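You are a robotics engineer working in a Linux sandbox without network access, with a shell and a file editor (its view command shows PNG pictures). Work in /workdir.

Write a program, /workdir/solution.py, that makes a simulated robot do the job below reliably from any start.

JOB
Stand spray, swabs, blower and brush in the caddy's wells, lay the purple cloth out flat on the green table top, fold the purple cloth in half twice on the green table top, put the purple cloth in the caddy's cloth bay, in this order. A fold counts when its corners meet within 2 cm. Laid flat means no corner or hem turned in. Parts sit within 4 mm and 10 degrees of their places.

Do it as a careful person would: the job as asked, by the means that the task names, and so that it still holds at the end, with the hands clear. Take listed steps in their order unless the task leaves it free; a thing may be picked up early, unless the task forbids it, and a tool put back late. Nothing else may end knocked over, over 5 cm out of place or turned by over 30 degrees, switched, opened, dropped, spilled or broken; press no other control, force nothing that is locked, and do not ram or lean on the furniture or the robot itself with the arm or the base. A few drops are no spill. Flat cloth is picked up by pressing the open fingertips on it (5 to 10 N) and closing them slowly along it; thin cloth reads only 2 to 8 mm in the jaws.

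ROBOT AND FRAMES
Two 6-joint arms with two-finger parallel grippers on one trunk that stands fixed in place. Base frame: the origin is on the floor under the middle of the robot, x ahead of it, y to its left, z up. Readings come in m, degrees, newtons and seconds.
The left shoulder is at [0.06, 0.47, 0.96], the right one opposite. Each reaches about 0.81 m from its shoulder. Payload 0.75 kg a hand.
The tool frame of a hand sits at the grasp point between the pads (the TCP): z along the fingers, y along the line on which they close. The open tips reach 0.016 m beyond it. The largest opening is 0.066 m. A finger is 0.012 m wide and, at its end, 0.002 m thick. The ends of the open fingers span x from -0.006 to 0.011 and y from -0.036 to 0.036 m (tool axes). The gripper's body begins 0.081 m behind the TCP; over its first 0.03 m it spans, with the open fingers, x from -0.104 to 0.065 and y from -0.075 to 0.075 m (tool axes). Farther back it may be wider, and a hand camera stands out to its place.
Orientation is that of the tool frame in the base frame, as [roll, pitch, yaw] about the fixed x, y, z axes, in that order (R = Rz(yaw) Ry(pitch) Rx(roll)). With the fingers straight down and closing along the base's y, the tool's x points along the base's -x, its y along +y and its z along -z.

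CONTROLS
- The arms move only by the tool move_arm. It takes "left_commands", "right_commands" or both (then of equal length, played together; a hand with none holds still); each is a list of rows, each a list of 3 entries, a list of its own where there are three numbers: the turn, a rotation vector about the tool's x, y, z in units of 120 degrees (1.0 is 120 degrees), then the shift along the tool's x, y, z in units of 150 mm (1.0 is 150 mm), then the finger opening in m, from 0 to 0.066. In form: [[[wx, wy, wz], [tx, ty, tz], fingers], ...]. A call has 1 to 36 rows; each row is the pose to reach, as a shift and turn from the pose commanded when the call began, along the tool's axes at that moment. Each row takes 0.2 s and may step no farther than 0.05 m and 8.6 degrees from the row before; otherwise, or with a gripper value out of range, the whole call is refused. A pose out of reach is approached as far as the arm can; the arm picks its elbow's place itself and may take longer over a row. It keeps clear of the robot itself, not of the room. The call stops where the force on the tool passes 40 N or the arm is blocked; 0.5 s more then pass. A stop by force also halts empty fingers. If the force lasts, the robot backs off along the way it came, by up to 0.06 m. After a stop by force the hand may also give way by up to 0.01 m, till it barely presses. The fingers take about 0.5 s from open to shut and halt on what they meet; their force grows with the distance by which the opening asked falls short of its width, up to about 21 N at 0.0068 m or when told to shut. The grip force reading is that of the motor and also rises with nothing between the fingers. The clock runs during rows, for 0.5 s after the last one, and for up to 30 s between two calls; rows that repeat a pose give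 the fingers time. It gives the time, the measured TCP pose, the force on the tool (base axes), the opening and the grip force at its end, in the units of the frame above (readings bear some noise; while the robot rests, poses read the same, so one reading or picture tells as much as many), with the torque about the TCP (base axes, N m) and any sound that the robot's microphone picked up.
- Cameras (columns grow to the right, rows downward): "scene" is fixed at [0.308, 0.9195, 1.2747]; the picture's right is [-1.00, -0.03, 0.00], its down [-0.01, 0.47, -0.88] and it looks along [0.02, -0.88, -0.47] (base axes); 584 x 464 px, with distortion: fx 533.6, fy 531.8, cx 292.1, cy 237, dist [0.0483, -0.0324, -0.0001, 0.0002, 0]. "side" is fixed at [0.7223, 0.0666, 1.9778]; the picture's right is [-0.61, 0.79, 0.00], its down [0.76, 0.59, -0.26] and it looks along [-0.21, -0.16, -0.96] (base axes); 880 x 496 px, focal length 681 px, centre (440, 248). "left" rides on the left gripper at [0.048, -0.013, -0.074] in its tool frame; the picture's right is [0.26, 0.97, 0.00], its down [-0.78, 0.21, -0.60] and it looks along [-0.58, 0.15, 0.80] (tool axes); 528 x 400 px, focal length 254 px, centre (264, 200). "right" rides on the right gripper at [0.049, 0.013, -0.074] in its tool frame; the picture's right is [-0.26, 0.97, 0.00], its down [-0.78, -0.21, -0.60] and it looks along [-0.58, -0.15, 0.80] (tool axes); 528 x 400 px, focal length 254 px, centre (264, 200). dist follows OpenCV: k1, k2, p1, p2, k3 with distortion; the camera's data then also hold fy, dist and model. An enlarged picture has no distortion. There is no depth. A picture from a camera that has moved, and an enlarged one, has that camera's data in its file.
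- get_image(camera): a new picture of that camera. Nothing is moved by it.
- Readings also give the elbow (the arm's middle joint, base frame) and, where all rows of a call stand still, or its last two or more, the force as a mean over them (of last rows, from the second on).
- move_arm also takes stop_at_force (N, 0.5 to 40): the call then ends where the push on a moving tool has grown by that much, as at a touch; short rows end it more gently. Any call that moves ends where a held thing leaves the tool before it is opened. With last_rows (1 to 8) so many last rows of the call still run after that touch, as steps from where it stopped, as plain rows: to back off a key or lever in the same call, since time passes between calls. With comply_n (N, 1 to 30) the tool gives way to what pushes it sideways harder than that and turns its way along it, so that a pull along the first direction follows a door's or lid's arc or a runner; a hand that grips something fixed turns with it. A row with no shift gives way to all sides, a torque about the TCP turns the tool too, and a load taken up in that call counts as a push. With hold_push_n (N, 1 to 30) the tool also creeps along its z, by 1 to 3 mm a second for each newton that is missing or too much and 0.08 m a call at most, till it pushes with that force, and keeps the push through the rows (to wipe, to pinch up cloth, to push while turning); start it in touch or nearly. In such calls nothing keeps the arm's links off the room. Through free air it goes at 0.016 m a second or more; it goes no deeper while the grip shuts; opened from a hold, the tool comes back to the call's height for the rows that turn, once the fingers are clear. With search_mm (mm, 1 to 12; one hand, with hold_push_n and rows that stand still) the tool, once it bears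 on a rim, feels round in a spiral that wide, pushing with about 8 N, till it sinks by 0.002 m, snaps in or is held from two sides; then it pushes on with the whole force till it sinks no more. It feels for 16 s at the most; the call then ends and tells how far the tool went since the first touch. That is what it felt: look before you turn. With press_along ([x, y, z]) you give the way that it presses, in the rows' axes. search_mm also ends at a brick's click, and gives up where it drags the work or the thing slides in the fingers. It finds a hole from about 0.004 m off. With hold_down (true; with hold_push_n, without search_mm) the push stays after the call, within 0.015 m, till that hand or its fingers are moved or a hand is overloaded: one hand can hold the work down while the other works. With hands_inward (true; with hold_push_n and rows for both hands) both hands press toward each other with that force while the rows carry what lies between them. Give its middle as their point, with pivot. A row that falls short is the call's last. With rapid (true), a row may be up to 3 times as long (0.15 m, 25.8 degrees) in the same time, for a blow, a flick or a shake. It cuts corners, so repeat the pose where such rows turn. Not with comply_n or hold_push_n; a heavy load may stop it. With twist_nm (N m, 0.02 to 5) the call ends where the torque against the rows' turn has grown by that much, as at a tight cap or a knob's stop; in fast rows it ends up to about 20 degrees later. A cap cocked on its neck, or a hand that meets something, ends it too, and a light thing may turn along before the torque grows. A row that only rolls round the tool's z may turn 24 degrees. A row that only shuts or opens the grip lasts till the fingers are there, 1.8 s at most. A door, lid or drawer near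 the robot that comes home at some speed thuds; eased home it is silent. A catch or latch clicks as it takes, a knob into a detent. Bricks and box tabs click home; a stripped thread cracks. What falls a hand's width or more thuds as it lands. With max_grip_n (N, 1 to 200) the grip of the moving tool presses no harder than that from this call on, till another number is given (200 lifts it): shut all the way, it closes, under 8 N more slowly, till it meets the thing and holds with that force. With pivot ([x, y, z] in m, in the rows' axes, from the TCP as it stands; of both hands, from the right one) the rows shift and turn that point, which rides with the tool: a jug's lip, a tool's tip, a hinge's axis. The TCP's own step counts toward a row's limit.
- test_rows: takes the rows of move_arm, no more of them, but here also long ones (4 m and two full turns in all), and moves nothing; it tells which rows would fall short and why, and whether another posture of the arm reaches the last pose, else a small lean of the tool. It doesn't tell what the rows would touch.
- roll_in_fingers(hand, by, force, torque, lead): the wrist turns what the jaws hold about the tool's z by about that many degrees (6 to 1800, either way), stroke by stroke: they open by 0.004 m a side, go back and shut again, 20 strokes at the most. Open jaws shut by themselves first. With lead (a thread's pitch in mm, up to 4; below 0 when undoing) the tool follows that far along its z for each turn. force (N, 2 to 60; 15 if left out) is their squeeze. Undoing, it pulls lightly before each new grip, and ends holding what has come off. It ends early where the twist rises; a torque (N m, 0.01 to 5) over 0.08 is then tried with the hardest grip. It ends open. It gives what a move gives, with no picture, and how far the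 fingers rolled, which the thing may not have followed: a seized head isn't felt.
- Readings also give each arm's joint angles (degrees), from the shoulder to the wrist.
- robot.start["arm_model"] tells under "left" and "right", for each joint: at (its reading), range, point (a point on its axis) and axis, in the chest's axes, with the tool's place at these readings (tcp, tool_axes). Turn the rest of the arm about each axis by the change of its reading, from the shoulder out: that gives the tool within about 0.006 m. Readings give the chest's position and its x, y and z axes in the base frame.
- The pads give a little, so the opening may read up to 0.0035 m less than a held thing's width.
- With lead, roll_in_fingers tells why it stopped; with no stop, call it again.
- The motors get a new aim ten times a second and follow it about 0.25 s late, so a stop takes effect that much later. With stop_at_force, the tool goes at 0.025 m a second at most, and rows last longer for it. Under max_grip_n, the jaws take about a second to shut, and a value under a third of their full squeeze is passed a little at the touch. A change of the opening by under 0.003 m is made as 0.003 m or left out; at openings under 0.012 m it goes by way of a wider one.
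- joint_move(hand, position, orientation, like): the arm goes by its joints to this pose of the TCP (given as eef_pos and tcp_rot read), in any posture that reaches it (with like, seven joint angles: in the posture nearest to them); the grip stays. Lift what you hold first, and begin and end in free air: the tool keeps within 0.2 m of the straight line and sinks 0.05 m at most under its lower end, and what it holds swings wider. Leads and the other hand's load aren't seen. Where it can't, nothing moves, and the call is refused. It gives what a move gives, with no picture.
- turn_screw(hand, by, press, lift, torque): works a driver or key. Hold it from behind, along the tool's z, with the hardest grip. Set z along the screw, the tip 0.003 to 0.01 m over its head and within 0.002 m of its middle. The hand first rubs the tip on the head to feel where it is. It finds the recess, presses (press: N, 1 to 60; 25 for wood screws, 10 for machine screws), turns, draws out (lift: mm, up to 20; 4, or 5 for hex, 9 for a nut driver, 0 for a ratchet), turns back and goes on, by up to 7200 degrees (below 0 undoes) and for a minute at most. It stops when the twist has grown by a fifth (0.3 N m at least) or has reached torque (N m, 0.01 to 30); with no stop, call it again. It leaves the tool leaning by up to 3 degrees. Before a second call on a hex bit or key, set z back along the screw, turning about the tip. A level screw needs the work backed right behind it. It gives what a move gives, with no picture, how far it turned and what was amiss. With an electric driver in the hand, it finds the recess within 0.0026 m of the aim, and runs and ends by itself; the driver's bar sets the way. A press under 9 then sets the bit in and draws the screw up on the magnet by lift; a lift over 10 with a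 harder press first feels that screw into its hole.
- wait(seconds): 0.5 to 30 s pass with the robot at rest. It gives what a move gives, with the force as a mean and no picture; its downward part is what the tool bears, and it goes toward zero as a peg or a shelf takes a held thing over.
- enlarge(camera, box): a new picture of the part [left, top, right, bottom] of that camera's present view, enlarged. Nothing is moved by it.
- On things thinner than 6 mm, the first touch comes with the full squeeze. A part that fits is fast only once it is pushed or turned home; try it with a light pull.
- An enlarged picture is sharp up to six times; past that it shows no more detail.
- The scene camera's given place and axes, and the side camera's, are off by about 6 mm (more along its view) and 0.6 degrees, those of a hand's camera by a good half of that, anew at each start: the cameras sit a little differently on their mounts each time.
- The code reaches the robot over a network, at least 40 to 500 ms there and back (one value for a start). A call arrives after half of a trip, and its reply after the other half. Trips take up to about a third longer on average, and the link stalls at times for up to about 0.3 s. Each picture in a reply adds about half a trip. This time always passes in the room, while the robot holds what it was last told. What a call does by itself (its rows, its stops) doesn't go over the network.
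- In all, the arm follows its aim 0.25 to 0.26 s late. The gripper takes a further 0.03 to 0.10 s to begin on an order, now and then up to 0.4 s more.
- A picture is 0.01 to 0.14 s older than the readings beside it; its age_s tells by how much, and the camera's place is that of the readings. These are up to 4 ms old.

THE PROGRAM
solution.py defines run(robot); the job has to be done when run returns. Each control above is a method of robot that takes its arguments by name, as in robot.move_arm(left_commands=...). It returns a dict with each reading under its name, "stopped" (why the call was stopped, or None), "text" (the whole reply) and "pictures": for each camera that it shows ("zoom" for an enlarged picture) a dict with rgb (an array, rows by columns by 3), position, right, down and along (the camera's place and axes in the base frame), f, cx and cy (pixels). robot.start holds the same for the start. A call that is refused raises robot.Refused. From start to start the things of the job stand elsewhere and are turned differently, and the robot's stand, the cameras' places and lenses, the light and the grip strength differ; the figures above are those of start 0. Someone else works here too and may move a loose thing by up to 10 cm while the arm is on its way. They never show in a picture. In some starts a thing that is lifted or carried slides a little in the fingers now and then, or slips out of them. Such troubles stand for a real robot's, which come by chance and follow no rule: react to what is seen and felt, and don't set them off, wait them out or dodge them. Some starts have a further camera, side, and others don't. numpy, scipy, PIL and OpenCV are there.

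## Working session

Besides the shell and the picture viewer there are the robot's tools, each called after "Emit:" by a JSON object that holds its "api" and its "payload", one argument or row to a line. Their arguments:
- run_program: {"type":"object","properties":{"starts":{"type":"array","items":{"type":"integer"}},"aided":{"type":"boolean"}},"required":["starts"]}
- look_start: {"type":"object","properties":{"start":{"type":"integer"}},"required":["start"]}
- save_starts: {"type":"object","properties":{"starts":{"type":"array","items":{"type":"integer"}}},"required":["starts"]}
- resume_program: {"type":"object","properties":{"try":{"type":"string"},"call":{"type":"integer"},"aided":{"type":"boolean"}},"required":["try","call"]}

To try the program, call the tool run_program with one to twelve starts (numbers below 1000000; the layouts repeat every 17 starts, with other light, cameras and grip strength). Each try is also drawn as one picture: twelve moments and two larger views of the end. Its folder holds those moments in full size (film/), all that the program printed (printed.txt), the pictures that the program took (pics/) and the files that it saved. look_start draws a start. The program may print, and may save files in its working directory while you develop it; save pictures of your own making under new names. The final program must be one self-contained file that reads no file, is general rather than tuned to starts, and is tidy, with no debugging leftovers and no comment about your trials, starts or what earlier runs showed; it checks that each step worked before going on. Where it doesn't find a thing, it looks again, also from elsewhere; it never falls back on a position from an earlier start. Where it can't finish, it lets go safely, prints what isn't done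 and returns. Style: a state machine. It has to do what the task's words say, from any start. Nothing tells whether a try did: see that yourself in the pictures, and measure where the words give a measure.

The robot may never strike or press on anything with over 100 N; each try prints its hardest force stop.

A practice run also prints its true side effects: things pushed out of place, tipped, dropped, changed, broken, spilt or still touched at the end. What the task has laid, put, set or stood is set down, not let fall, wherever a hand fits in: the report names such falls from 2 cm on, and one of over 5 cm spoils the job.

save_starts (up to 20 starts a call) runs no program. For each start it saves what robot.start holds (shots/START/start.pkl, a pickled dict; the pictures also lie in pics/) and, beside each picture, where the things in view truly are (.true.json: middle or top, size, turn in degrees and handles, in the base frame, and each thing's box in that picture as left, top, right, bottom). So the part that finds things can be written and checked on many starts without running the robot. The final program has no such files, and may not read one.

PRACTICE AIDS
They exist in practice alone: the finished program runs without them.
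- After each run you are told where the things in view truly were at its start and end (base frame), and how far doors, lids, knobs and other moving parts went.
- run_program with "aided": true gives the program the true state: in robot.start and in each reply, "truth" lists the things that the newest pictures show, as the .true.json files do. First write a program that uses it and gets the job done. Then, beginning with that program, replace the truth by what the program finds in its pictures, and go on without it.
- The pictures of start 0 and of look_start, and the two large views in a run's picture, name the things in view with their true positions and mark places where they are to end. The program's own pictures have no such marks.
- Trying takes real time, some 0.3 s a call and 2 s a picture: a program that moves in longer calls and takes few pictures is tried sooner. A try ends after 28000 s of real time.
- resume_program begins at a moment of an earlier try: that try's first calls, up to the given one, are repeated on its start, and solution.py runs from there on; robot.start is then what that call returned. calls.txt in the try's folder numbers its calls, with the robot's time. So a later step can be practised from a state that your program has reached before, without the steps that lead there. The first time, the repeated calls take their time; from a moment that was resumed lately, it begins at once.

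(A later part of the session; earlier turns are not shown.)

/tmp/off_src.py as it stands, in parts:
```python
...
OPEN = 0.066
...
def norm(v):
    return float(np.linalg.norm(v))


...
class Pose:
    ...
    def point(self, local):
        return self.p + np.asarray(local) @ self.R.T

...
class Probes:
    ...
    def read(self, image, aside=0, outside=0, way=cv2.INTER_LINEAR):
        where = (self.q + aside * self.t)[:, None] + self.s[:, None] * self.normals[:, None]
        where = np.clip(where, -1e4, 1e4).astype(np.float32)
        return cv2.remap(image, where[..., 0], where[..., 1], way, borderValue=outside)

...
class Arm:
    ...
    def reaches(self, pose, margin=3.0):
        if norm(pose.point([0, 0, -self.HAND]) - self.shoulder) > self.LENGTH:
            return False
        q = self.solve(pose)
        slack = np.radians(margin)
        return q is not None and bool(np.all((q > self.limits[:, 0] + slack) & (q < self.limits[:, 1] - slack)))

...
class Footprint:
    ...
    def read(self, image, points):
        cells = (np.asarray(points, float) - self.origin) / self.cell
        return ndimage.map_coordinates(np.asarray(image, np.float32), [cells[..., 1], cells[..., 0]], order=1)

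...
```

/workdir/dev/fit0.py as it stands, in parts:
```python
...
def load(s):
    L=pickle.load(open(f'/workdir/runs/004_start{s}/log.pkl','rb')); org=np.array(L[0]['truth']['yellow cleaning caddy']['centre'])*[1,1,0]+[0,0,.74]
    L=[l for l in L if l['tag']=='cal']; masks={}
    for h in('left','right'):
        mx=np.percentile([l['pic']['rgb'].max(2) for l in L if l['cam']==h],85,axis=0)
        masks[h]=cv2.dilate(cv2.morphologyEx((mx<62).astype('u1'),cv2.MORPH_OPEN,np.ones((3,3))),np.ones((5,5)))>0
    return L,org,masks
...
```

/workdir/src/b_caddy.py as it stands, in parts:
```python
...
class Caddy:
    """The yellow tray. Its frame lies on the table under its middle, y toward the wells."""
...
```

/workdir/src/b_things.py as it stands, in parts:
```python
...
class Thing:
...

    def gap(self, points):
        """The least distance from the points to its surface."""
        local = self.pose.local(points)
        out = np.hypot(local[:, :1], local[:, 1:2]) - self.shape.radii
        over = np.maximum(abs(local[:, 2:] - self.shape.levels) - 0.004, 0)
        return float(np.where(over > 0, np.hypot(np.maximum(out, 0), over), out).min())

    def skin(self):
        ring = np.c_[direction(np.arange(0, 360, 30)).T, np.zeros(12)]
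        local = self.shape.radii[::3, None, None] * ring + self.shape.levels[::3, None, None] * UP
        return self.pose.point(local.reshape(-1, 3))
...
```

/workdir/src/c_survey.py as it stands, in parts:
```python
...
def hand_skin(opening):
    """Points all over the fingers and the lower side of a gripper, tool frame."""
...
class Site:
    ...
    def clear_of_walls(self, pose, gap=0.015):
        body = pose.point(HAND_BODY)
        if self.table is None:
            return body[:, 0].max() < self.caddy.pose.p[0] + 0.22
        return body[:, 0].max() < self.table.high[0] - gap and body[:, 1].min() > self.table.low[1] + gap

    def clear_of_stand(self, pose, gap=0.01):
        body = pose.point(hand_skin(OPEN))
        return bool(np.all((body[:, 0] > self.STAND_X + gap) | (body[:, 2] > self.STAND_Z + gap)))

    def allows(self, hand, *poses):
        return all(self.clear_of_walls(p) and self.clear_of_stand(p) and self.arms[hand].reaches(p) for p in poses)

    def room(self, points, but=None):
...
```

```bash
cd /workdir && cat src/d_stock.py; tail -45 runs/040_start3/solution.py
```

```text
# ------------------------------------------------------------------ standing the things in their wells

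class Stocker:
    """Finds the four things, picks them up and seats them."""

    GRIP_Z, BACK_OFF = 0.046, 0.1
    SLANTS = ((15, 0.34), (25, 0.36), (0, 0.34), (35, 0.42), (-15, 0.34))
    PAD = np.array([0.002, 0.0, 0.0])

    def __init__(self, site):
        self.site, self.rig, self.arms, self.things = site, site.rig, site.arms, site.things
        self.seated = []
        self.hand = self.held = None    # the hand that holds a thing, and the thing in that hand's frame
        self.looks = 0                  # how many pictures agree on how it is held

    # ---- looking

    def glance(self, target, asides=(0,)):
        """A slanting picture of a place on the table, by a hand that can get one; else None."""
        target = at(target, TABLE_Z + 0.03)
        for hand in [self.hand] if self.hand else HANDS if target[1] > -0.15 else HANDS[::-1]:
            for aside, (lean, distance) in itertools.product(asides, self.SLANTS):
                pose = self.site.viewpoint(hand, target, self.arms[hand].bearing(target) + aside, lean, distance)
                if pose.p[0] > 0.15 and self.site.allows(hand, pose):
                    self.site.use(hand)
                    self.site.travel(hand, pose, opening=None if self.hand else OPEN)
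                    self.site.views.append(self.site.look(hand))
                    return self.site.views[-1]
        return None

    def notice(self, view):
        """Takes note of the loose things that stand in a picture. Returns their names."""
        names = []
        for name in SHAPES:
            if name not in self.seated:
                known = self.things.get(name)
                thing = Evidence(name, [view]).standing(self.site.table, known and known.foot)
                if thing and (known is None or known.tilt < 1):
                    self.things[name] = thing
                    names.append(name)
        DEV.view("notice", view, caddy=self.site.caddy.place); DEV.things(self.site, names)  # DEV
        return names

    def lookouts(self):
        """Places to look at: first along the near edge, where most can be seen, then all over the table."""
        low, high = self.site.table.low, self.site.table.high
        ys = np.arange(high[1] - 0.1, low[1], -0.17)
        return ([(low[0] + 0.1, y) for y in ys[:4]] + [(low[0] + 0.28, y) for y in ys]
                + [(low[0] + 0.1, y) for y in ys[4:]] + [(low[0] + 0.04, y - 0.08) for y in ys[:4]])

    def take_stock(self):
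        for place in self.lookouts():
            view = self.glance(place)
            if view:
                self.notice(view)
            if len(self.things) == len(SHAPES):
                return

    def seek(self, name, near=None):
        """Looks for a thing until it is found, standing or lying."""
        places = self.lookouts()
        if near is not None:
            places = [near[:2]] + sorted(places, key=lambda place: norm(near[:2] - place))
        self.things.pop(name, None)
        for place in places:
            view = self.glance(place)
            if view is None:
                continue
            self.notice(view)
            guesses = list(filter(None, (self.things.pop(name, None), Evidence(name, [view]).lying(self.site.table))))
            if guesses:
                # from one side alone, a standing thing can look like a lying one
                view = self.glance(guesses[0].along(0.04), (60, -60, 40, -40, 20, -20, 0)) or view
                found = list(filter(None, map(Evidence(name, [view]).again, guesses)))
                DEV.view("seek", view, caddy=self.site.caddy.place); DEV.show("   seek", [(round(t.fit, 2), round(t.tilt)) for t in guesses], [(round(t.fit, 2), round(t.tilt)) for t in found])  # DEV
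                if found:
                    self.things[name] = max(found, key=lambda thing: thing.fit + 0.15 * (thing.tilt < 1))
                    return self.things[name]
        raise Trouble(f"the {name} was not found")

    def feel_and_see(self):
        """Looks at the held thing. Returns it as it is now, and the picture."""
        if self.arms[self.hand].width < 0.003:
            raise Trouble(f"the {self.held.name} is not in the hand")
        view = self.site.look(self.hand)
        hidden, view.hidden = view.hidden, np.zeros_like(view.hidden)
        found = Evidence(self.held.name, [view]).held(view.hand, self.held.moved(view.hand))
        if found.fit > 0.5 * Thing.SURE:
            now, ends = found.moved(view.hand.inverse()), np.array([0.0, 0.08])
            slid = np.linalg.norm(now.along(ends) - self.held.along(ends), axis=1).max() > 0.004
            self.looks = 1 if slid else self.looks + 1
            self.held = self.held.blended(now, 1 / min(self.looks, 4))
        thing = self.held.moved(view.hand)
        DEV.view("held", view, caddy=self.site.caddy.place, thing=(found.name, found.foot, found.axis))  # DEV
        DEV.show("   held", round(found.fit, 2), self.looks, (self.held.along(self.GRIP_Z) * 1e3).round(1), self.held.axis.round(3), view.width)  # DEV
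        view.hidden = hidden | ndimage.binary_dilation(thing.mask(view), iterations=2)
        return thing, view

    def follow_caddy(self, view, guess=None):
        """Notes how the caddy has shifted, and the seated things with it. Returns whether it was seen."""
        view = copy.copy(view)
        for name in self.things:
            view.hidden = view.hidden | ndimage.binary_dilation(self.things[name].mask(view), iterations=3)
        caddy = (guess or self.site.caddy).refit(view, [name for name in SHAPES if name not in self.seated])
        if caddy:
            self.site.caddy = caddy
            for name in self.seated:
                self.things[name] = Thing(name, caddy.well(name, Caddy.FLOOR_Z))
        return caddy is not None

    def find_caddy_again(self):
        was = self.site.caddy.pose.p
        for offset in ((0, 0.03), (-0.06, -0.06), (0, 0.12), (0.06, -0.1)):
            view = self.glance(was[:2] + offset)
            caddy = view and Caddy.search([view])
            if caddy and self.follow_caddy(view, caddy) and self.follow_caddy(view):
                DEV.show("   caddy again", self.site.caddy.place)  # DEV
                return
        raise Trouble("the caddy is not to be seen")

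    # ---- planning

    def room(self, pose, opening, but=None):
        skin = pose.point(hand_skin(opening))
        return min(self.site.room(skin, but), skin[:, 2].min() - TABLE_Z + 0.005)

    def backed_off(self, pose, by=BACK_OFF):
        return pose.shifted(-by * pose.R[:, 2])

    def within_reach(self, hand, pose):
        return self.site.allows(hand, pose.shifted(-0.008 * UP), pose.shifted(0.07 * UP), self.backed_off(pose))

    def upright_at(self, hand, held, foot):
        """The best pose in which the hand has the held thing upright at `foot`, or None."""
        opening, bearing, options = 2 * held.shape.r.max() + 0.01, self.arms[hand].bearing(foot), []
        for yaw in np.arange(-165, 166, 15):
            R = spin(bearing + yaw) @ swing(FINGERS_DOWN @ held.axis, UP) @ FINGERS_DOWN
            pose = Pose(foot - R @ held.foot, R)
            room = min(self.room(self.backed_off(pose, by).shifted(0.004 * UP), opening, held.name)
                       for by in (0, 0.03, 0.06))
            if room > 0.003:
                options.append(((yaw / 45) ** 2 + (max(0.014 - room, 0) / 0.004) ** 2, pose))
        options.sort(key=lambda option: option[0])
        return next((pose for _, pose in options if self.within_reach(hand, pose)), None)

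    def grasps(self, hand, thing):
        """The grasps of a thing that the hand has room and reach for, the best first."""
        point, options = thing.along(self.GRIP_Z), []
        bearing = self.arms[hand].bearing(point)
        if thing.tilt < 45:
            ways = [(((lean - 10) / 20) ** 2 + (yaw / 60) ** 2, hand_axes(bearing + yaw, lean))
                    for lean in (0, 10, 20, 30, 38) for yaw in np.arange(-105, 106, 15)]
        else:
            foot = heading(-thing.axis)
            ways = [(((lean - 40) / 6) ** 2 + (wrap(yaw - bearing) / 90) ** 2, hand_axes(yaw, lean, foot))
                    for lean in (46, 40, 34, 28, 15, 0, -15, -30) for yaw in (foot, foot + 180)]
        for cost, R in ways:
            pose = Pose(point - R @ self.PAD, R)
            too_low = TABLE_Z + 0.005 - pose.point(hand_skin(OPEN))[:, 2].min()
            pose = self.backed_off(pose, max(too_low, 0) / -R[2, 2])
            room = min(self.room(self.backed_off(pose, by), OPEN, thing.name) for by in (0, 0.03, 0.06, 0.1))
            if room > 0.006 and too_low < 0.014:
                options.append((cost + (max(0.025 - room, 0) / 0.008) ** 2, pose))
        options.sort(key=lambda option: option[0])
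        return (pose for _, pose in options if self.within_reach(hand, pose))

    def free_spots(self, name, near):
        """Bare places on the table that the left hand reaches with ease, the nearest first."""
        table, ring = self.site.table, np.r_[[[0, 0]], 0.045 * direction(np.arange(0, 360, 30)).T]
        xs, ys = (np.arange(low + 0.06, high - 0.06, 0.025) for low, high in zip(table.low, table.high))
        spots = np.array([(x, y) for x in xs for y in ys
                          if 0.3 < norm(self.arms["left"].shoulder[:2] - (x, y)) < 0.585])
        around = np.concatenate([spots[:, None] + ring, np.full((len(spots), len(ring), 1), TABLE_Z)], 2)
        bare = np.max([view.sample(is_green(view.rgb) & ~view.hidden, around) for view in self.site.views], 0) > 0.5
        rooms = {i: self.site.room(at(spots[i], TABLE_Z + 0.02)[None], name) for i in np.nonzero(bare.all(1))[0]}
        order = sorted(rooms, key=lambda i: norm(spots[i] - near[:2]) + 6 * max(0.1 - rooms[i], 0))
        return [at(spots[i], TABLE_Z) for i in order if rooms[i] > 0.045]

    def fit_to_seat(self, hand, held):
        """The pose in which the thing, held like this, is in its well; None if it cannot be put in so."""
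        if hand == "left" and -held.axis[2] > np.cos(np.radians(27)) and abs(held.along(self.GRIP_Z)[0]) < 0.024:
            return self.upright_at(hand, held, self.site.caddy.well(held.name, Caddy.FLOOR_Z))
        return None

    def fit_to_stand(self, hand, held, near):
        """The pose in which the thing, held like this, stands on a free spot; None if there is none."""
        if -held.axis[2] > np.cos(np.radians(64)):
            spots = [spot for spot in self.free_spots(held.name, near) if norm(spot - self.arms[hand].shoulder) < 0.78]
            return next(filter(None, (self.upright_at(hand, held, spot) for spot in spots[:24:2])), None)
        return None

    def fit_to_lay(self, hand, held, near):
        """The pose in which the thing lies on a free spot, its foot away from the left shoulder; or None."""
        level = swing(FINGERS_DOWN @ held.axis, at(FINGERS_DOWN @ held.axis, 0)) @ FINGERS_DOWN
        for spot in self.free_spots(held.name, near)[:24]:
            R = spin(self.arms["left"].bearing(spot) - heading(-level @ held.axis)) @ level
            pose = Pose(spot + UP * held.shape.radii[6] - R @ held.along(self.GRIP_Z), R)
            if self.site.room(pose.point(held.skin()), held.name) > 0.03 and self.within_reach(hand, pose):
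                return pose
        return None

    def plan_pick(self, thing):
        """A hand and a grasp: to seat the thing at once, else to stand it nearer, else to lay it better."""
        purposes = (self.fit_to_seat,
                    lambda hand, held: self.fit_to_stand(hand, held, thing.foot),
                    lambda hand, held: thing.tilt > 45 and self.fit_to_lay(hand, held, thing.foot))
        for purpose in purposes:
            for hand in HANDS:
                tried = set()
                for grasp in self.grasps(hand, thing):
                    held = thing.moved(grasp.inverse())
                    if round(held.axis[0], 1) not in tried and purpose(hand, held):
                        return hand, grasp
                    tried.add(round(held.axis[0], 1))
        raise Trouble(f"no hand can take the {thing.name}")

    # ---- handling

    def pick(self, hand, name, grasp):
        """Takes a thing with the planned grasp. Returns False if it has meanwhile gone from there."""
        site, arm, thing = self.site, self.arms[hand], self.things[name]
        site.use(hand)
        site.travel(hand, self.backed_off(grasp), opening=OPEN)
        view = site.look(hand)
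        self.notice(view)
        found = Evidence(name, [view]).again(thing)
        if found is None:
            return False
        grasp = grasp.shifted(at(found.along(self.GRIP_Z) - thing.along(self.GRIP_Z), 0))
        if min(self.room(self.backed_off(grasp, by), OPEN, name) for by in (0, 0.03, 0.06)) < 0.002:
            return False
        grip = grasp.local(found.along(self.GRIP_Z))
        arm.aim = arm.read
        site.move(hand, self.backed_off(grasp, 0.085), grasp, step=0.025)
        for corrections_left in (2, 1, 0):
            view = site.look(hand)
            found = Evidence(name, [view]).again(found)
            DEV.view("around", view, caddy=self.site.caddy.place); DEV.show("   around", found and (round(found.fit, 2), (view.hand.local(found.along(self.GRIP_Z)) * 1e3).round(1)))  # DEV
            if found is None:
                site.move(hand, self.backed_off(grasp), step=0.025)
                return False
            miss = found.along(self.GRIP_Z) - view.hand.point(grip)
            if norm(miss) < 0.003 or not corrections_left:
                break
            aim = self.rig.aimed(hand).shifted(miss)
            site.move(hand, self.backed_off(aim, 0.025), aim, step=0.025)
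        self.rig.set_fingers({hand: 0.0}, rows=3)
        held = found.moved(arm.pose.inverse())
        self.hand, self.held, self.looks = hand, Thing(name, held.foot * [1, 0, 1], held.axis * [1, 0, 1]), 1
        del self.things[name]
        self.feel_and_see()
        self.lift(0.025)
        return True

    def lift(self, height):
        """Raises the held thing until all of it is this high over the table, even if it slides meanwhile."""
        for _ in range(3):
            here = self.rig.aimed(self.hand)
            short = TABLE_Z + height - self.arms[self.hand].pose.point(self.held.skin())[:, 2].min()
            if short < 0.008:
                return
            self.site.move(self.hand, self.arms[self.hand].drawn_in(here.shifted(UP * short)), step=0.02)
            self.feel_and_see()

    def carry(self, goal):
        """Brings the hand over a pose, with its load no higher than it has to be."""
        hand, arm = self.hand, self.arms[self.hand]
        skin = np.r_[hand_skin(arm.width), self.held.skin()]

        def raised(pose, height):
            lowest = pose.point(self.held.skin())[:, 2].min()
            return arm.drawn_in(pose.shifted(UP * (TABLE_Z + height - lowest)))

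        for height in (0.03, 0.06, 0.09, 0.14):
            ends = raised(self.rig.aimed(hand), height), raised(goal, height)
            swept = [arm.between(*ends, share).point(skin) for share in np.linspace(0, 1, 25)]
            if min(min(self.site.room(points), points[:, 2].min() - TABLE_Z) for points in swept) > 0.02:
                break
        self.lift(height)
        self.site.move(hand, raised(goal, height), step=0.03)

    def aim_at(self, thing, foot):
        """Brings the held thing upright to `foot`; the last bit is always the same way down, against play."""
        upright = swing(thing.axis, UP) if thing.tilt > 1.5 else np.eye(3)
        here = self.rig.aimed(self.hand)
        pose = Pose(foot - upright @ thing.foot, upright) @ here
        way = [pose.shifted(by) for by in (0.02 * UP + 0.004 * pose.R[:, 1], 0.016 * UP, 0 * UP)]
        if thing.foot[2] < foot[2] + 0.004:
            way.insert(0, here.shifted(0.012 * UP))
        self.site.move(self.hand, *way, step=0.012)

    def press_down(self, depth):
        """Lets the hand sink by so much, or until it bears on something. Returns how far it sank."""
        arm = self.arms[self.hand]
        top = arm.pose.p[2]
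        for _ in range(4):
            was = arm.pose.p[2]
            self.rig.send({self.hand: [(arm.aim, 0.0)] * 14}, hold_push_n=3, press_along=(-UP @ arm.aim.R).tolist())
            if top - arm.pose.p[2] > depth or was - arm.pose.p[2] < 0.006:
                break
        return top - arm.pose.p[2]

    def seat(self):
        """Lowers the held thing into its well, watching both. Returns False if it has to be brought anew."""
        name, unseen, misses, aims = self.held.name, 0, 0, 0
        while misses < 5:
            thing, view = self.feel_and_see()
            unseen = 0 if self.follow_caddy(view) else unseen + 1
            well = self.site.caddy.well(name)
            aim = well + (0, 1.5, -1.5, 3, -3)[misses] * 0.001 * unit(at(well - view.pose.p, 0))
            miss, height = norm((thing.foot - aim)[:2]), thing.foot[2] - well[2]
            DEV.show("   seat", unseen, ((thing.foot - well) * 1e3).round(1), round(thing.tilt, 1), DEV.offset(name))  # DEV
            if unseen > 1 or thing.tilt > 12 or aims > 12:
                self.site.move(self.hand, self.rig.aimed(self.hand).shifted(0.04 * UP), step=0.02)
                if unseen:
                    self.find_caddy_again()
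                return False
            if height < 0.009 and thing.tilt < 3 and miss < 0.0008 + 0.00015 * aims:
                sank = self.press_down(height + 0.016)
                DEV.show("   pressed", round(sank * 1e3, 1), round((height - sank) * 1e3, 1), DEV.offset(name))  # DEV
                if height - sank < -0.011:
                    return True
                misses, aims = misses + 1, 0
                self.site.move(self.hand, self.rig.aimed(self.hand).shifted((0.025 + sank) * UP), step=0.012)
            else:
                self.aim_at(thing, aim + 0.004 * UP)
                aims += 1
        return False

    def set_down(self, goal):
        """Puts the held thing on the table, the hand at about this pose."""
        self.carry(goal)
        standing = abs((goal.R @ self.held.axis)[2]) > 0.8
        foot = goal.point(self.held.foot)
        for _ in range(3 if standing else 0):
            thing, _ = self.feel_and_see()
            if thing.tilt < 3 and thing.foot[2] < TABLE_Z + 0.012:
                break
            self.aim_at(thing, foot + 0.006 * UP)
        self.press_down(0.1)
        self.let_go()

    def let_go(self):
        hand, arm = self.hand, self.arms[self.hand]
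        thing = self.held.moved(arm.pose)
        self.rig.set_fingers({hand: 2 * thing.shape.r.max() + 0.012}, rows=3)
        self.hand = self.held = None
        self.things[thing.name] = thing
        self.site.move(hand, arm.drawn_in(self.backed_off(self.rig.aimed(hand), 0.115)), step=0.025)
        self.rig.set_fingers({hand: OPEN})
        arm.aim = arm.read

    def is_seated(self, name, view):
        """Whether the picture shows the thing upright on the floor of its well."""
        self.follow_caddy(view)
        floor = self.site.caddy.well(name, Caddy.FLOOR_Z)
        thing = Evidence(name, [view]).upright([floor[:2]], floor[2])
        DEV.view("seated", view, caddy=self.site.caddy.place); DEV.show("   seated?", round(thing.fit, 2), ((thing.along(0.06) - floor - 0.06 * UP) * 1e3).round(1), round(thing.tilt, 1), DEV.offset(name))  # DEV
        return thing.fit > 0.75 * Thing.SURE and norm((thing.foot - floor)[:2]) < 0.006
        if c.quality>.1 or c.true is not None: print('    ',c.true,c.tip.round(3),'q%.2f a%.0f b%.1f c%.1f r%.1f u%.3f d%.1f'%(c.quality,c.angle,c.blunt*1e3,c.crooked*1e3,c.raised*1e3,c.uneven,d.min()*1e3))
    return fp
def find(site,fp,i):
    T=tcorners(site)[i,:2]; c=min(fp.corners,key=lambda c:norm(c.tip-T))
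    if norm(c.tip-T)>.015: print('corner',i,'hidden'); return Corner(T,unit(fp.middle-T),90,0)
    return c
def pull(site,c,to,inward=None,high=.04,tag=None):
    g=c.inside(.027); R=best_axes(site,'right',[g],heading(c.inward))
    if not pinch(site,'right',g,R,tag=tag): site.rig.set_fingers({'right':OPEN}); return False
    inward=c.inward if inward is None else inward
    flip=wrap(lean_and_yaw(R)[1]-heading(c.inward)); e=np.array(to)+.027*inward
    R2=best_axes(site,'right',[e],heading(inward)+flip,both=False)
    site.rig.go('right',tip_pose(at((g*2+e)/3,TABLE_Z+high),R),tip_pose(at(e,TABLE_Z+.03),R2),tip_pose(at(e,TABLE_Z+.008),R2),step=.03)
    site.rig.set_fingers({'right':.03}); site.rig.go('right',tip_pose(at(e,TABLE_Z+.08),R2))
    return True


def pinch2(H,hand,x,y,yaw,lean,gap,push,rows,plain=False):
    site=H.site; arm=site.arms[hand]; rig=site.rig
    pose=tip_pose([x,y,TABLE_Z],hand_axes(yaw,lean)); H.touch(hand,pose,gap,push); t=DEV.time; w=[]
    if plain: rig.set_fingers({hand:0},rows=rows)
    else: H.pressing(hand,[((0,0),o) for o in np.linspace(gap,0,rows+1)[1:]],push)
    w.append((arm.width,arm.squeeze,round(DEV.time-t,1),arm.force.tolist()))
    H.rise(hand,.03); w.append((arm.width,arm.squeeze,round(arm.pose.tip[2]-TABLE_Z,3))); print(hand,gap,push,rows,plain,w)
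def ws(site): print('   w',[(a.width,a.squeeze) for a in site.arms.values()])


def edge(fp,p,way):
    way=np.array(way,float); pts=fp.outline[abs((fp.outline-p)@[way[1],-way[0]])<.003]; return pts[(pts@way).argmax()]
def regrasp(H,hand,p,yaw,lean,gap=.05,out=.008,tilt=7):
    site=H.site; rig=site.rig; arm=site.arms[hand]
    R=turn(np.radians(-tilt)*np.array([0,1.,0]))@hand_axes(yaw,lean); pose=tip_pose(at(p+(gap/2-out,0),TABLE_Z+.006),R)
    print('tips z',[round(pose.point([0,s*gap/2,.016])[2]-TABLE_Z,4) for s in(-1,1)],[round(pose.point([0,s*gap/2,.016])[0],3) for s in(-1,1)])
    H.touch(hand,pose,gap,4); DEV.save('pre',site.look(hand).rgb*1.4)
    H.pressing(hand,[((0,0),o) for o in np.linspace(gap,0,5)[1:]],4); H.rise(hand,.03); DEV.save('got',site.look(hand).rgb*1.4); ws(site)
def run(robot):
    robot=Spy(robot); site=dev_site(robot); H=ClothHands(site); S=Spreader(H); F=Folder(S); rig=site.rig
    pinch2(H,'right',.476,-.135,-90,0,.064,8,4,True)
    pinch2(H,'left',.479,-.028,-90,40,.064,8,4,True)
    F.draw_down(S.home+(.03,-.02),-90,np.array([-1.,0])); DEV.snap('end')
    fp=H.scan(); print('CALL',DEV.calls)
    a=edge(fp,fp.middle+(0,.05),(-1,0)); b=edge(fp,fp.middle-(0,.05),(-1,0)); print(a,b)
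    regrasp(H,'right',b,90,36); regrasp(H,'left',a,-90,36)
    F.draw_down(site.caddy.pose.point([-.07,-.064+.05,0])[:2],-90,np.array([-1.,0])); site.park('right'); site.park('left'); DEV.snap('bay',centre=[.5,.1,.74],half=.2)
    print('END',DEV.calls)
```

```bash
cd /workdir && sed -n 1,60p src/b_caddy.py; cat dev/off.py dev/fake.py dev/heaps.py dev/show.sh; ls runs | tail -30; nproc; free -g
```

```text
# ------------------------------------------------------------------ the caddy and the table

TABLE_Z = 0.74
FINGER_CORNERS = np.array([[0.008, -0.0333, 0.016], [0.008, 0.0333, 0.016]])


def rounded_outline(half_x, half_y, radius, step):
    """Points and outward normals of a rectangle with round corners."""
    points, normals = [], []
    for k, corner in enumerate([(1, 1), (-1, 1), (-1, -1), (1, -1)]):
        for angle in (15, 45, 75):
            normals.append(direction(90 * k + angle))
            points.append(np.multiply(corner, [half_x - radius, half_y - radius]) + radius * normals[-1])
    for side in (-1, 1):
        for y in np.arange(radius + 0.002 - half_y, half_y - radius, step):
            points.append([side * half_x, y])
            normals.append([side, 0])
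        for x in np.arange(radius + 0.002 - half_x, half_x - radius, step):
            points.append([x, side * half_y])
            normals.append([0, side])
    return np.array(points), np.array(normals, float)


def top_view(views, masks, xs, ys, z):
    """The mean of the views' masks on a level grid, and how many views see each cell."""
    grid = np.stack(np.broadcast_arrays(xs[None], ys[:, None], z), -1)
    total = seen = 0
    for view, mask in zip(views, masks):
        total = total + view.sample(mask * ~view.hidden, grid)
        seen = seen + view.sample(~view.hidden, grid)
    return total / np.maximum(seen, 0.5), seen


class Caddy:
    """The yellow tray. Its frame lies on the table under its middle, y toward the wells."""

    HALF = (0.105, 0.17)
    RIM_Z, INSERT_Z, FLOOR_Z = 0.026, 0.022, 0.004
    WALL, DIVIDER_Y, FILLET = 0.0042, 0.0425, 0.009
    WELL_Y = 0.1345
    WELLS = {"spray": (0.0759, 0.0181), "swabs": (0.0269, 0.0232),
             "blower": (-0.0289, 0.015), "brush": (-0.0788, 0.012)}
    BAY, BAY_HALF = (0.0, -0.064), 0.101

    def __init__(self, x, y, yaw):
        self.place = np.array([x, y, yaw])
        self.pose = Pose([x, y, TABLE_Z], turn(UP * yaw))

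    def well(self, name, z=INSERT_Z):
        return self.pose.point([self.WELLS[name][0], self.WELL_Y, z])

    @classmethod
    def search(cls, views):
        """Finds the caddy roughly, anywhere before the robot."""
        cell = 0.005
        xs, ys = np.arange(-0.05, 1.1, cell), np.arange(-0.9, 0.9, cell)
        yellow = top_view(views, [is_yellow(v.rgb) for v in views], xs, ys, TABLE_Z + 0.02)[0]
        green = top_view(views, [is_green(v.rgb) for v in views], xs, ys, TABLE_Z + 0.02)[0]
        span = np.arange(-45, 46) * cell
        a, b = np.meshgrid(span, span)
"""offline helpers: from off import *; site=off_site('runs/X')"""
import sys,glob,pickle,os
sys.path.insert(0,'/workdir')
src='\n\n'.join(open(f).read() for f in sorted(glob.glob('/workdir/src/[a-z]_*.py')))+'\nSTATE=None\n'+open('/workdir/src/dev.py').read()
open('/tmp/off_src.py','w').write(src)
exec(compile(src,'/tmp/off_src.py','exec'))
def off_site(path):
    S=pickle.load(open(path if path.endswith('.pkl') else path+'/state.pkl','rb'))
    for h in HANDS: S['start']['pictures'][h]['rgb']=np.zeros((400,528,3),'u1')
    class _R: start=S['start']
    rig=Rig(_R); site=Site(rig)
    for h,a in rig.arms.items():
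        a.errors=S['errors'][h]; site.fingers[h]=np.unpackbits(S['fingers'][h])[:400*528].reshape(400,528)>0
    site.balance=S.get('balance',site.balance); site.caddy=Caddy(*S['caddy']); site.table=Table.__new__(Table); site.table.low,site.table.high=S['table']
    return site
def off_foot(files):
    views=[load_view(f) for f in files]
    rough=Footprint(views[:1],[.45,-.2],.42,cell=.003)
    reach=np.linalg.norm(rough.outline-rough.middle,axis=1).max()+.025
    return Footprint(views,rough.middle,reach+.02),views
from off import *
def fake(site,verbose=True):
    def send(rows,**o):
        for n,l in rows.items():
            a=site.arms[n]; a.aim,a.opening=l[-1]; a.read=a.aim; q=a.solve(a.correction(a.q)@a.aim,a.q); a.q=a.q if q is None else q; a.width=.0025 if a.opening==0 else a.opening
        if len(rows)>1 and verbose: print('send',{n:(len(l),site.arms[n].pose.tip.round(3).tolist(),round(lean_and_yaw(l[-1][0].R)[1]),round(np.degrees(norm(lean_and_yaw(l[-1][0].R)[0])))) for n,l in rows.items()})
        return dict(stopped=None)
    site.rig.send=send; DEV.fixed={}
import json,sys,numpy as np,cv2,glob,os
ims=[]
for s in range(34):
    f=f'/workdir/shots/{s}/pics/000_side.png'
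    if not os.path.exists(f): continue
    c=json.load(open(f[:-4]+'.json')); T=json.load(open(f[:-4]+'.true.json'))['things']
    t=[x for x in T if x['name']=='purple cloth']
    if not t: continue
    t=t[0]; tb=[x for x in T if 'table' in x['name']][0]
    R=np.array([c[k] for k in('right','down','along')]); im=cv2.imread(f); m=np.array(t['centre'])
    g=np.linspace(.16,-.16,300); P=np.stack(np.broadcast_arrays(m[0]+g[:,None],m[1]+g[None],.745),-1)
    d=(P-c['position'])@R.T; q=(np.array([c['cx'],c['cy']])+c['f']*d[...,:2]/d[...,2:]).astype('f')
    o=cv2.remap(im,q[...,0],q[...,1],cv2.INTER_CUBIC); o=np.clip(o*1.4,0,255).astype('u1')
    for i,p in enumerate(t['own_corners']):
        cv2.putText(o,str(i),(int((m[1]+.16-p[1])/.32*300)-5,int((m[0]+.16-p[0])/.32*300)+5),0,.5,(0,255,255) if p[2]<.745 else (0,0,255),1)
    cv2.putText(o,'s%d near%.2f c(%.2f,%.2f)'%(s,tb['top'][0]-.2515,m[0],m[1]),(3,14),0,.45,(0,0,0),1); ims.append(o)
print(len(ims))
while len(ims)%6: ims.append(ims[0]*0)
cv2.imwrite('/workdir/dev/m.png',np.vstack([np.hstack(ims[i:i+6]) for i in range(0,min(len(ims),24),6)]))
#!/bin/bash
# show.sh run_dir cols scale [glob]
python3 /workdir/dev/mont.py /workdir/dev/m.png $2 $3 $(ls /workdir/runs/$1/${4:-d*}.png)
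021_start3
022_start3
023_start12
023_start4
023_start8
024_start12
024_start2
024_start8
025_start0
025_start2
025_start4
025_start8
026_start5
026_start8
027_start3
028_start3
029_start3
030_start3
031_start4
032_start3
033_start3
034_start3
035_start3
036_start3
037_start3
038_start3
039_start3
040_start3
041_start3
042_start3
2
               total        used        free      shared  buff/cache   available
Mem:               3           0           3           0           0           3
Swap:              0           0           0
```

```bash
cd /workdir && python3 dev/heaps.py; cat shots/3/pics/000_side.true.json | python3 -c "
import json,sys
d=json.load(sys.stdin)
for t in d['things']:
    if 'cloth' in t['name']: print(t)
print({k:v for k,v in d.items() if k!='things'})"
```

```text
34
{'name': 'purple cloth', 'centre': [0.588, -0.215, 0.753], 'corners': [[0.526, -0.133, 0.743], [0.562, -0.341, 0.741], [0.676, -0.274, 0.741], [0.579, -0.1, 0.75]], 'top_z': 0.79, 'own_corners': [[0.579, -0.1, 0.75], [0.541, -0.179, 0.741], [0.562, -0.341, 0.741], [0.681, -0.206, 0.741]], 'lies_open': 0.24, 'box': [485, 230, 578, 341]}
{'name': "caddy's cloth bay", 'top': [0.5, 0.126, 0.744], 'size': [0.202, 0.202], 'yaw': -90.0}
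{'time_s': 0.0}
```

View /workdir/dev/m.png

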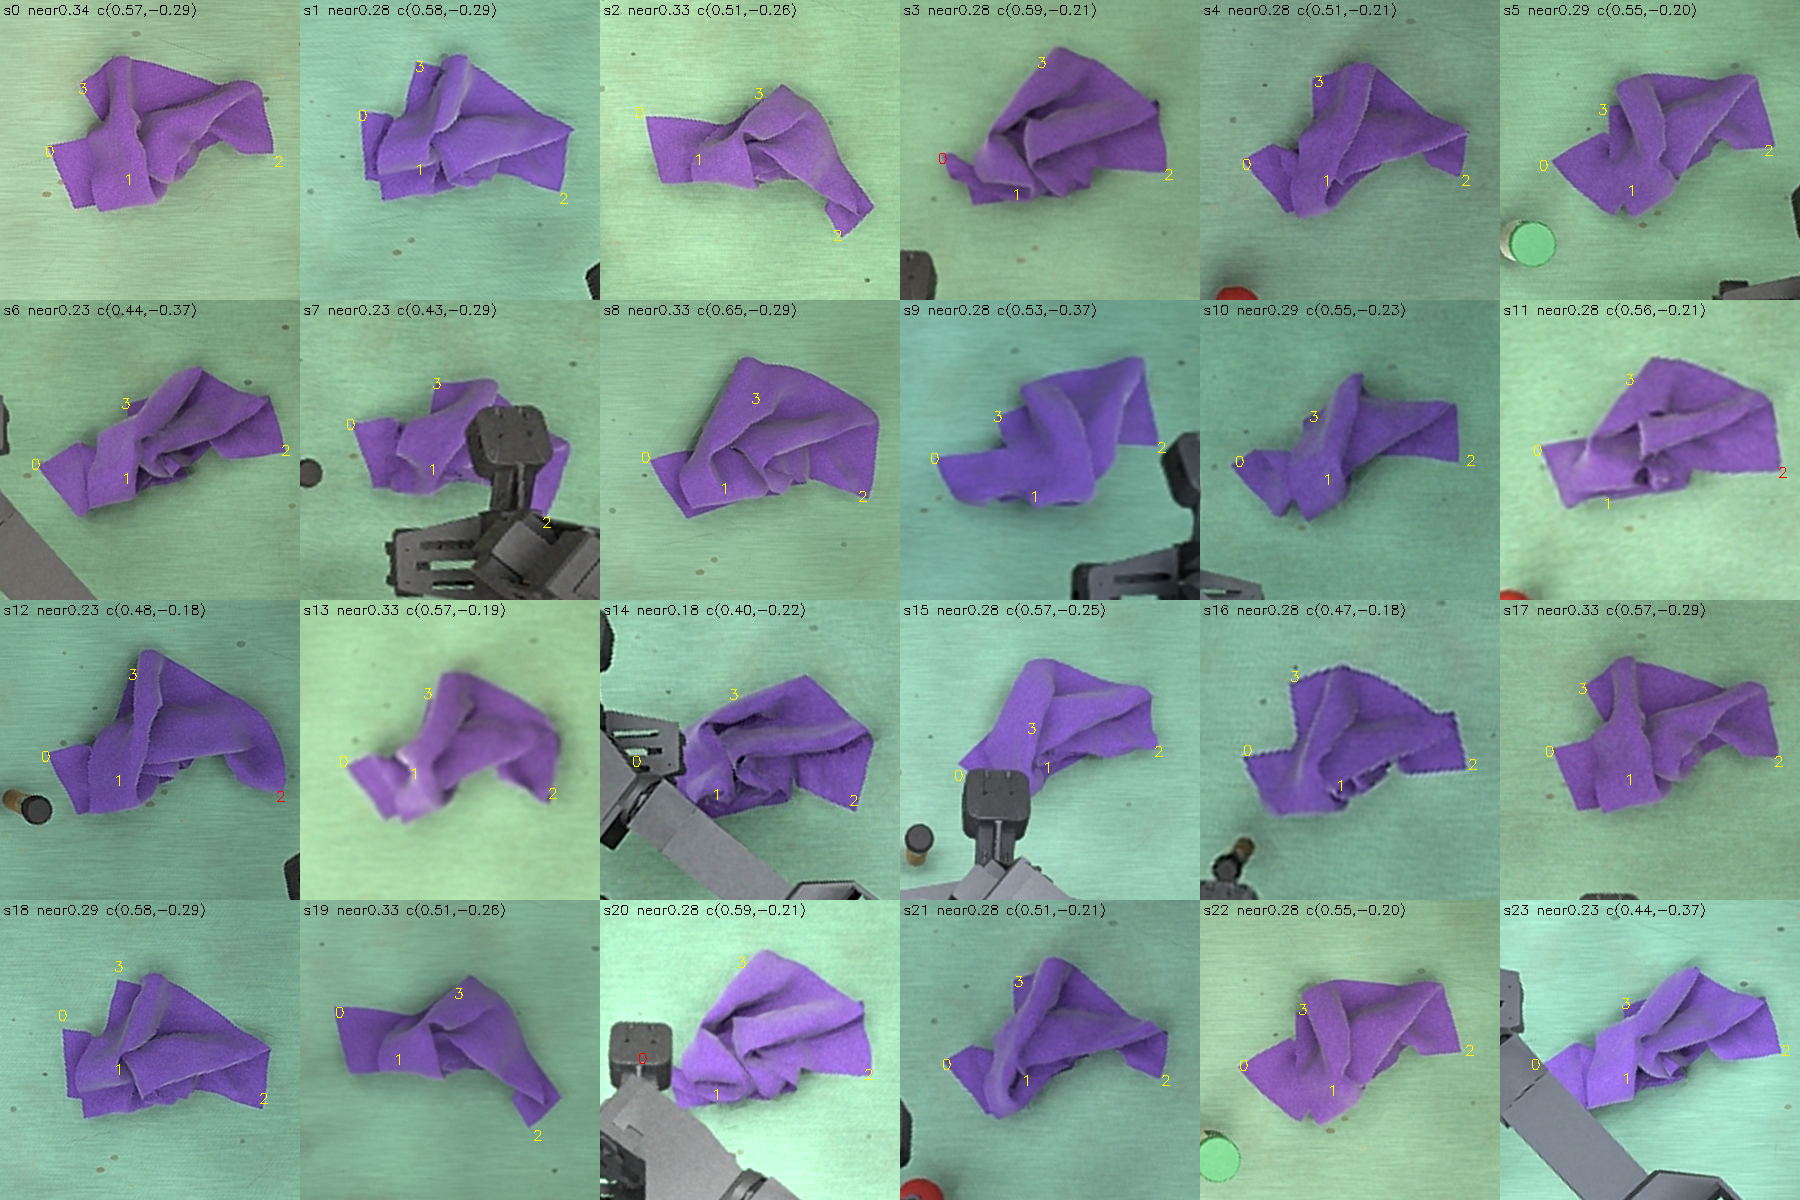

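```bash
cd /workdir
python3 - <<'EOF'
import re
p='/workdir/src/b_caddy.py'; s=open(p).read()
s=s.replace('''    @classmethod
    def search(cls, views):''','''    def gap(self, points):
        """How far the points keep from the tray; the bay is hollow."""
        local = self.pose.local(points)
        outside = np.linalg.norm(np.maximum(abs(local) - [*self.HALF, self.RIM_Z], 0), axis=1)
        wall = (self.BAY_HALF - abs(local[:, :2] - self.BAY)).min(1)
        inside = np.minimum(local[:, 2] - self.FLOOR_Z, np.hypot(wall, np.maximum(local[:, 2] - self.RIM_Z, 0)))
        return np.where(wall > 0, inside, outside).min()

    @classmethod
    def search(cls, views):''',1)
open(p,'w').write(s)
p='/workdir/src/c_survey.py'; s=open(p).read()
s=s.replace('''    def clear_of_stand(self, pose, gap=0.01):
        body = pose.point(hand_skin(OPEN))
''','''    def clear_of_stand(self, pose, opening, gap=0.01):
        body = pose.point(hand_skin(opening))
''')
s=s.replace('''    def allows(self, hand, *poses):
        return all(self.clear_of_walls(p) and self.clear_of_stand(p) and self.arms[hand].reaches(p) for p in poses)
''','''    def allows(self, hand, *poses, opening=OPEN):
        return all(self.clear_of_walls(pose) and self.clear_of_stand(pose, opening) and self.arms[hand].reaches(pose)
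                   for pose in poses)
''')
open(p,'w').write(s)
EOF
grep -n "clear_of_stand" src/*.py; grep -n "def gap" -A8 src/b_things.py; grep -n "class Table" -A45 src/b_caddy.py; ls states
```

```text
src/c_survey.py:67:    def clear_of_stand(self, pose, opening, gap=0.01):
src/c_survey.py:72:        return all(self.clear_of_walls(pose) and self.clear_of_stand(pose, opening) and self.arms[hand].reaches(pose)
119:    def gap(self, points):
120-        """The least distance from the points to its surface."""
121-        local = self.pose.local(points)
122-        out = np.hypot(local[:, :1], local[:, 1:2]) - self.shape.radii
123-        over = np.maximum(abs(local[:, 2:] - self.shape.levels) - 0.004, 0)
124-        return float(np.where(over > 0, np.hypot(np.maximum(out, 0), over), out).min())
125-
126-    def skin(self):
127-        ring = np.c_[direction(np.arange(0, 360, 30)).T, np.zeros(12)]
207:class Table:
208-    """The green top as a box in x and y; walls may stand at its edges."""
209-
210-    def __init__(self, views, caddy):
211-        cell = 0.004
212-        xs, ys = np.arange(0.0, 1.2, cell), np.arange(-1.0, 0.8, cell)
213-        green = top_view(views, [is_green(v.rgb) for v in views], xs, ys, TABLE_Z)[0] > 0.45
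214-        labels, count = ndimage.label(ndimage.binary_opening(green, iterations=2))
215-        if not count:
216-            raise Trouble("the green table top was not found")
217-        green = labels == np.bincount(labels[labels > 0]).argmax()
218-        columns = np.nonzero(green.sum(0) > 0.3 * green.sum(0).max())[0]
219-        rows = np.nonzero(green.sum(1) > 0.3 * green.sum(1).max())[0]
220-        self.low = np.array([xs[columns[0]], ys[rows[0]]])
221-        self.high = np.array([xs[columns[-1]], ys[rows[-1]]])
222-
223-    def inset(self, points):
224-        """How far inside the edges the points lie."""
225-        xy = np.asarray(points)[..., :2]
226-        return np.minimum(xy - self.low, self.high - xy).min(-1)
0.pkl
12.pkl
2.pkl
3.pkl
4.pkl
8.pkl
```

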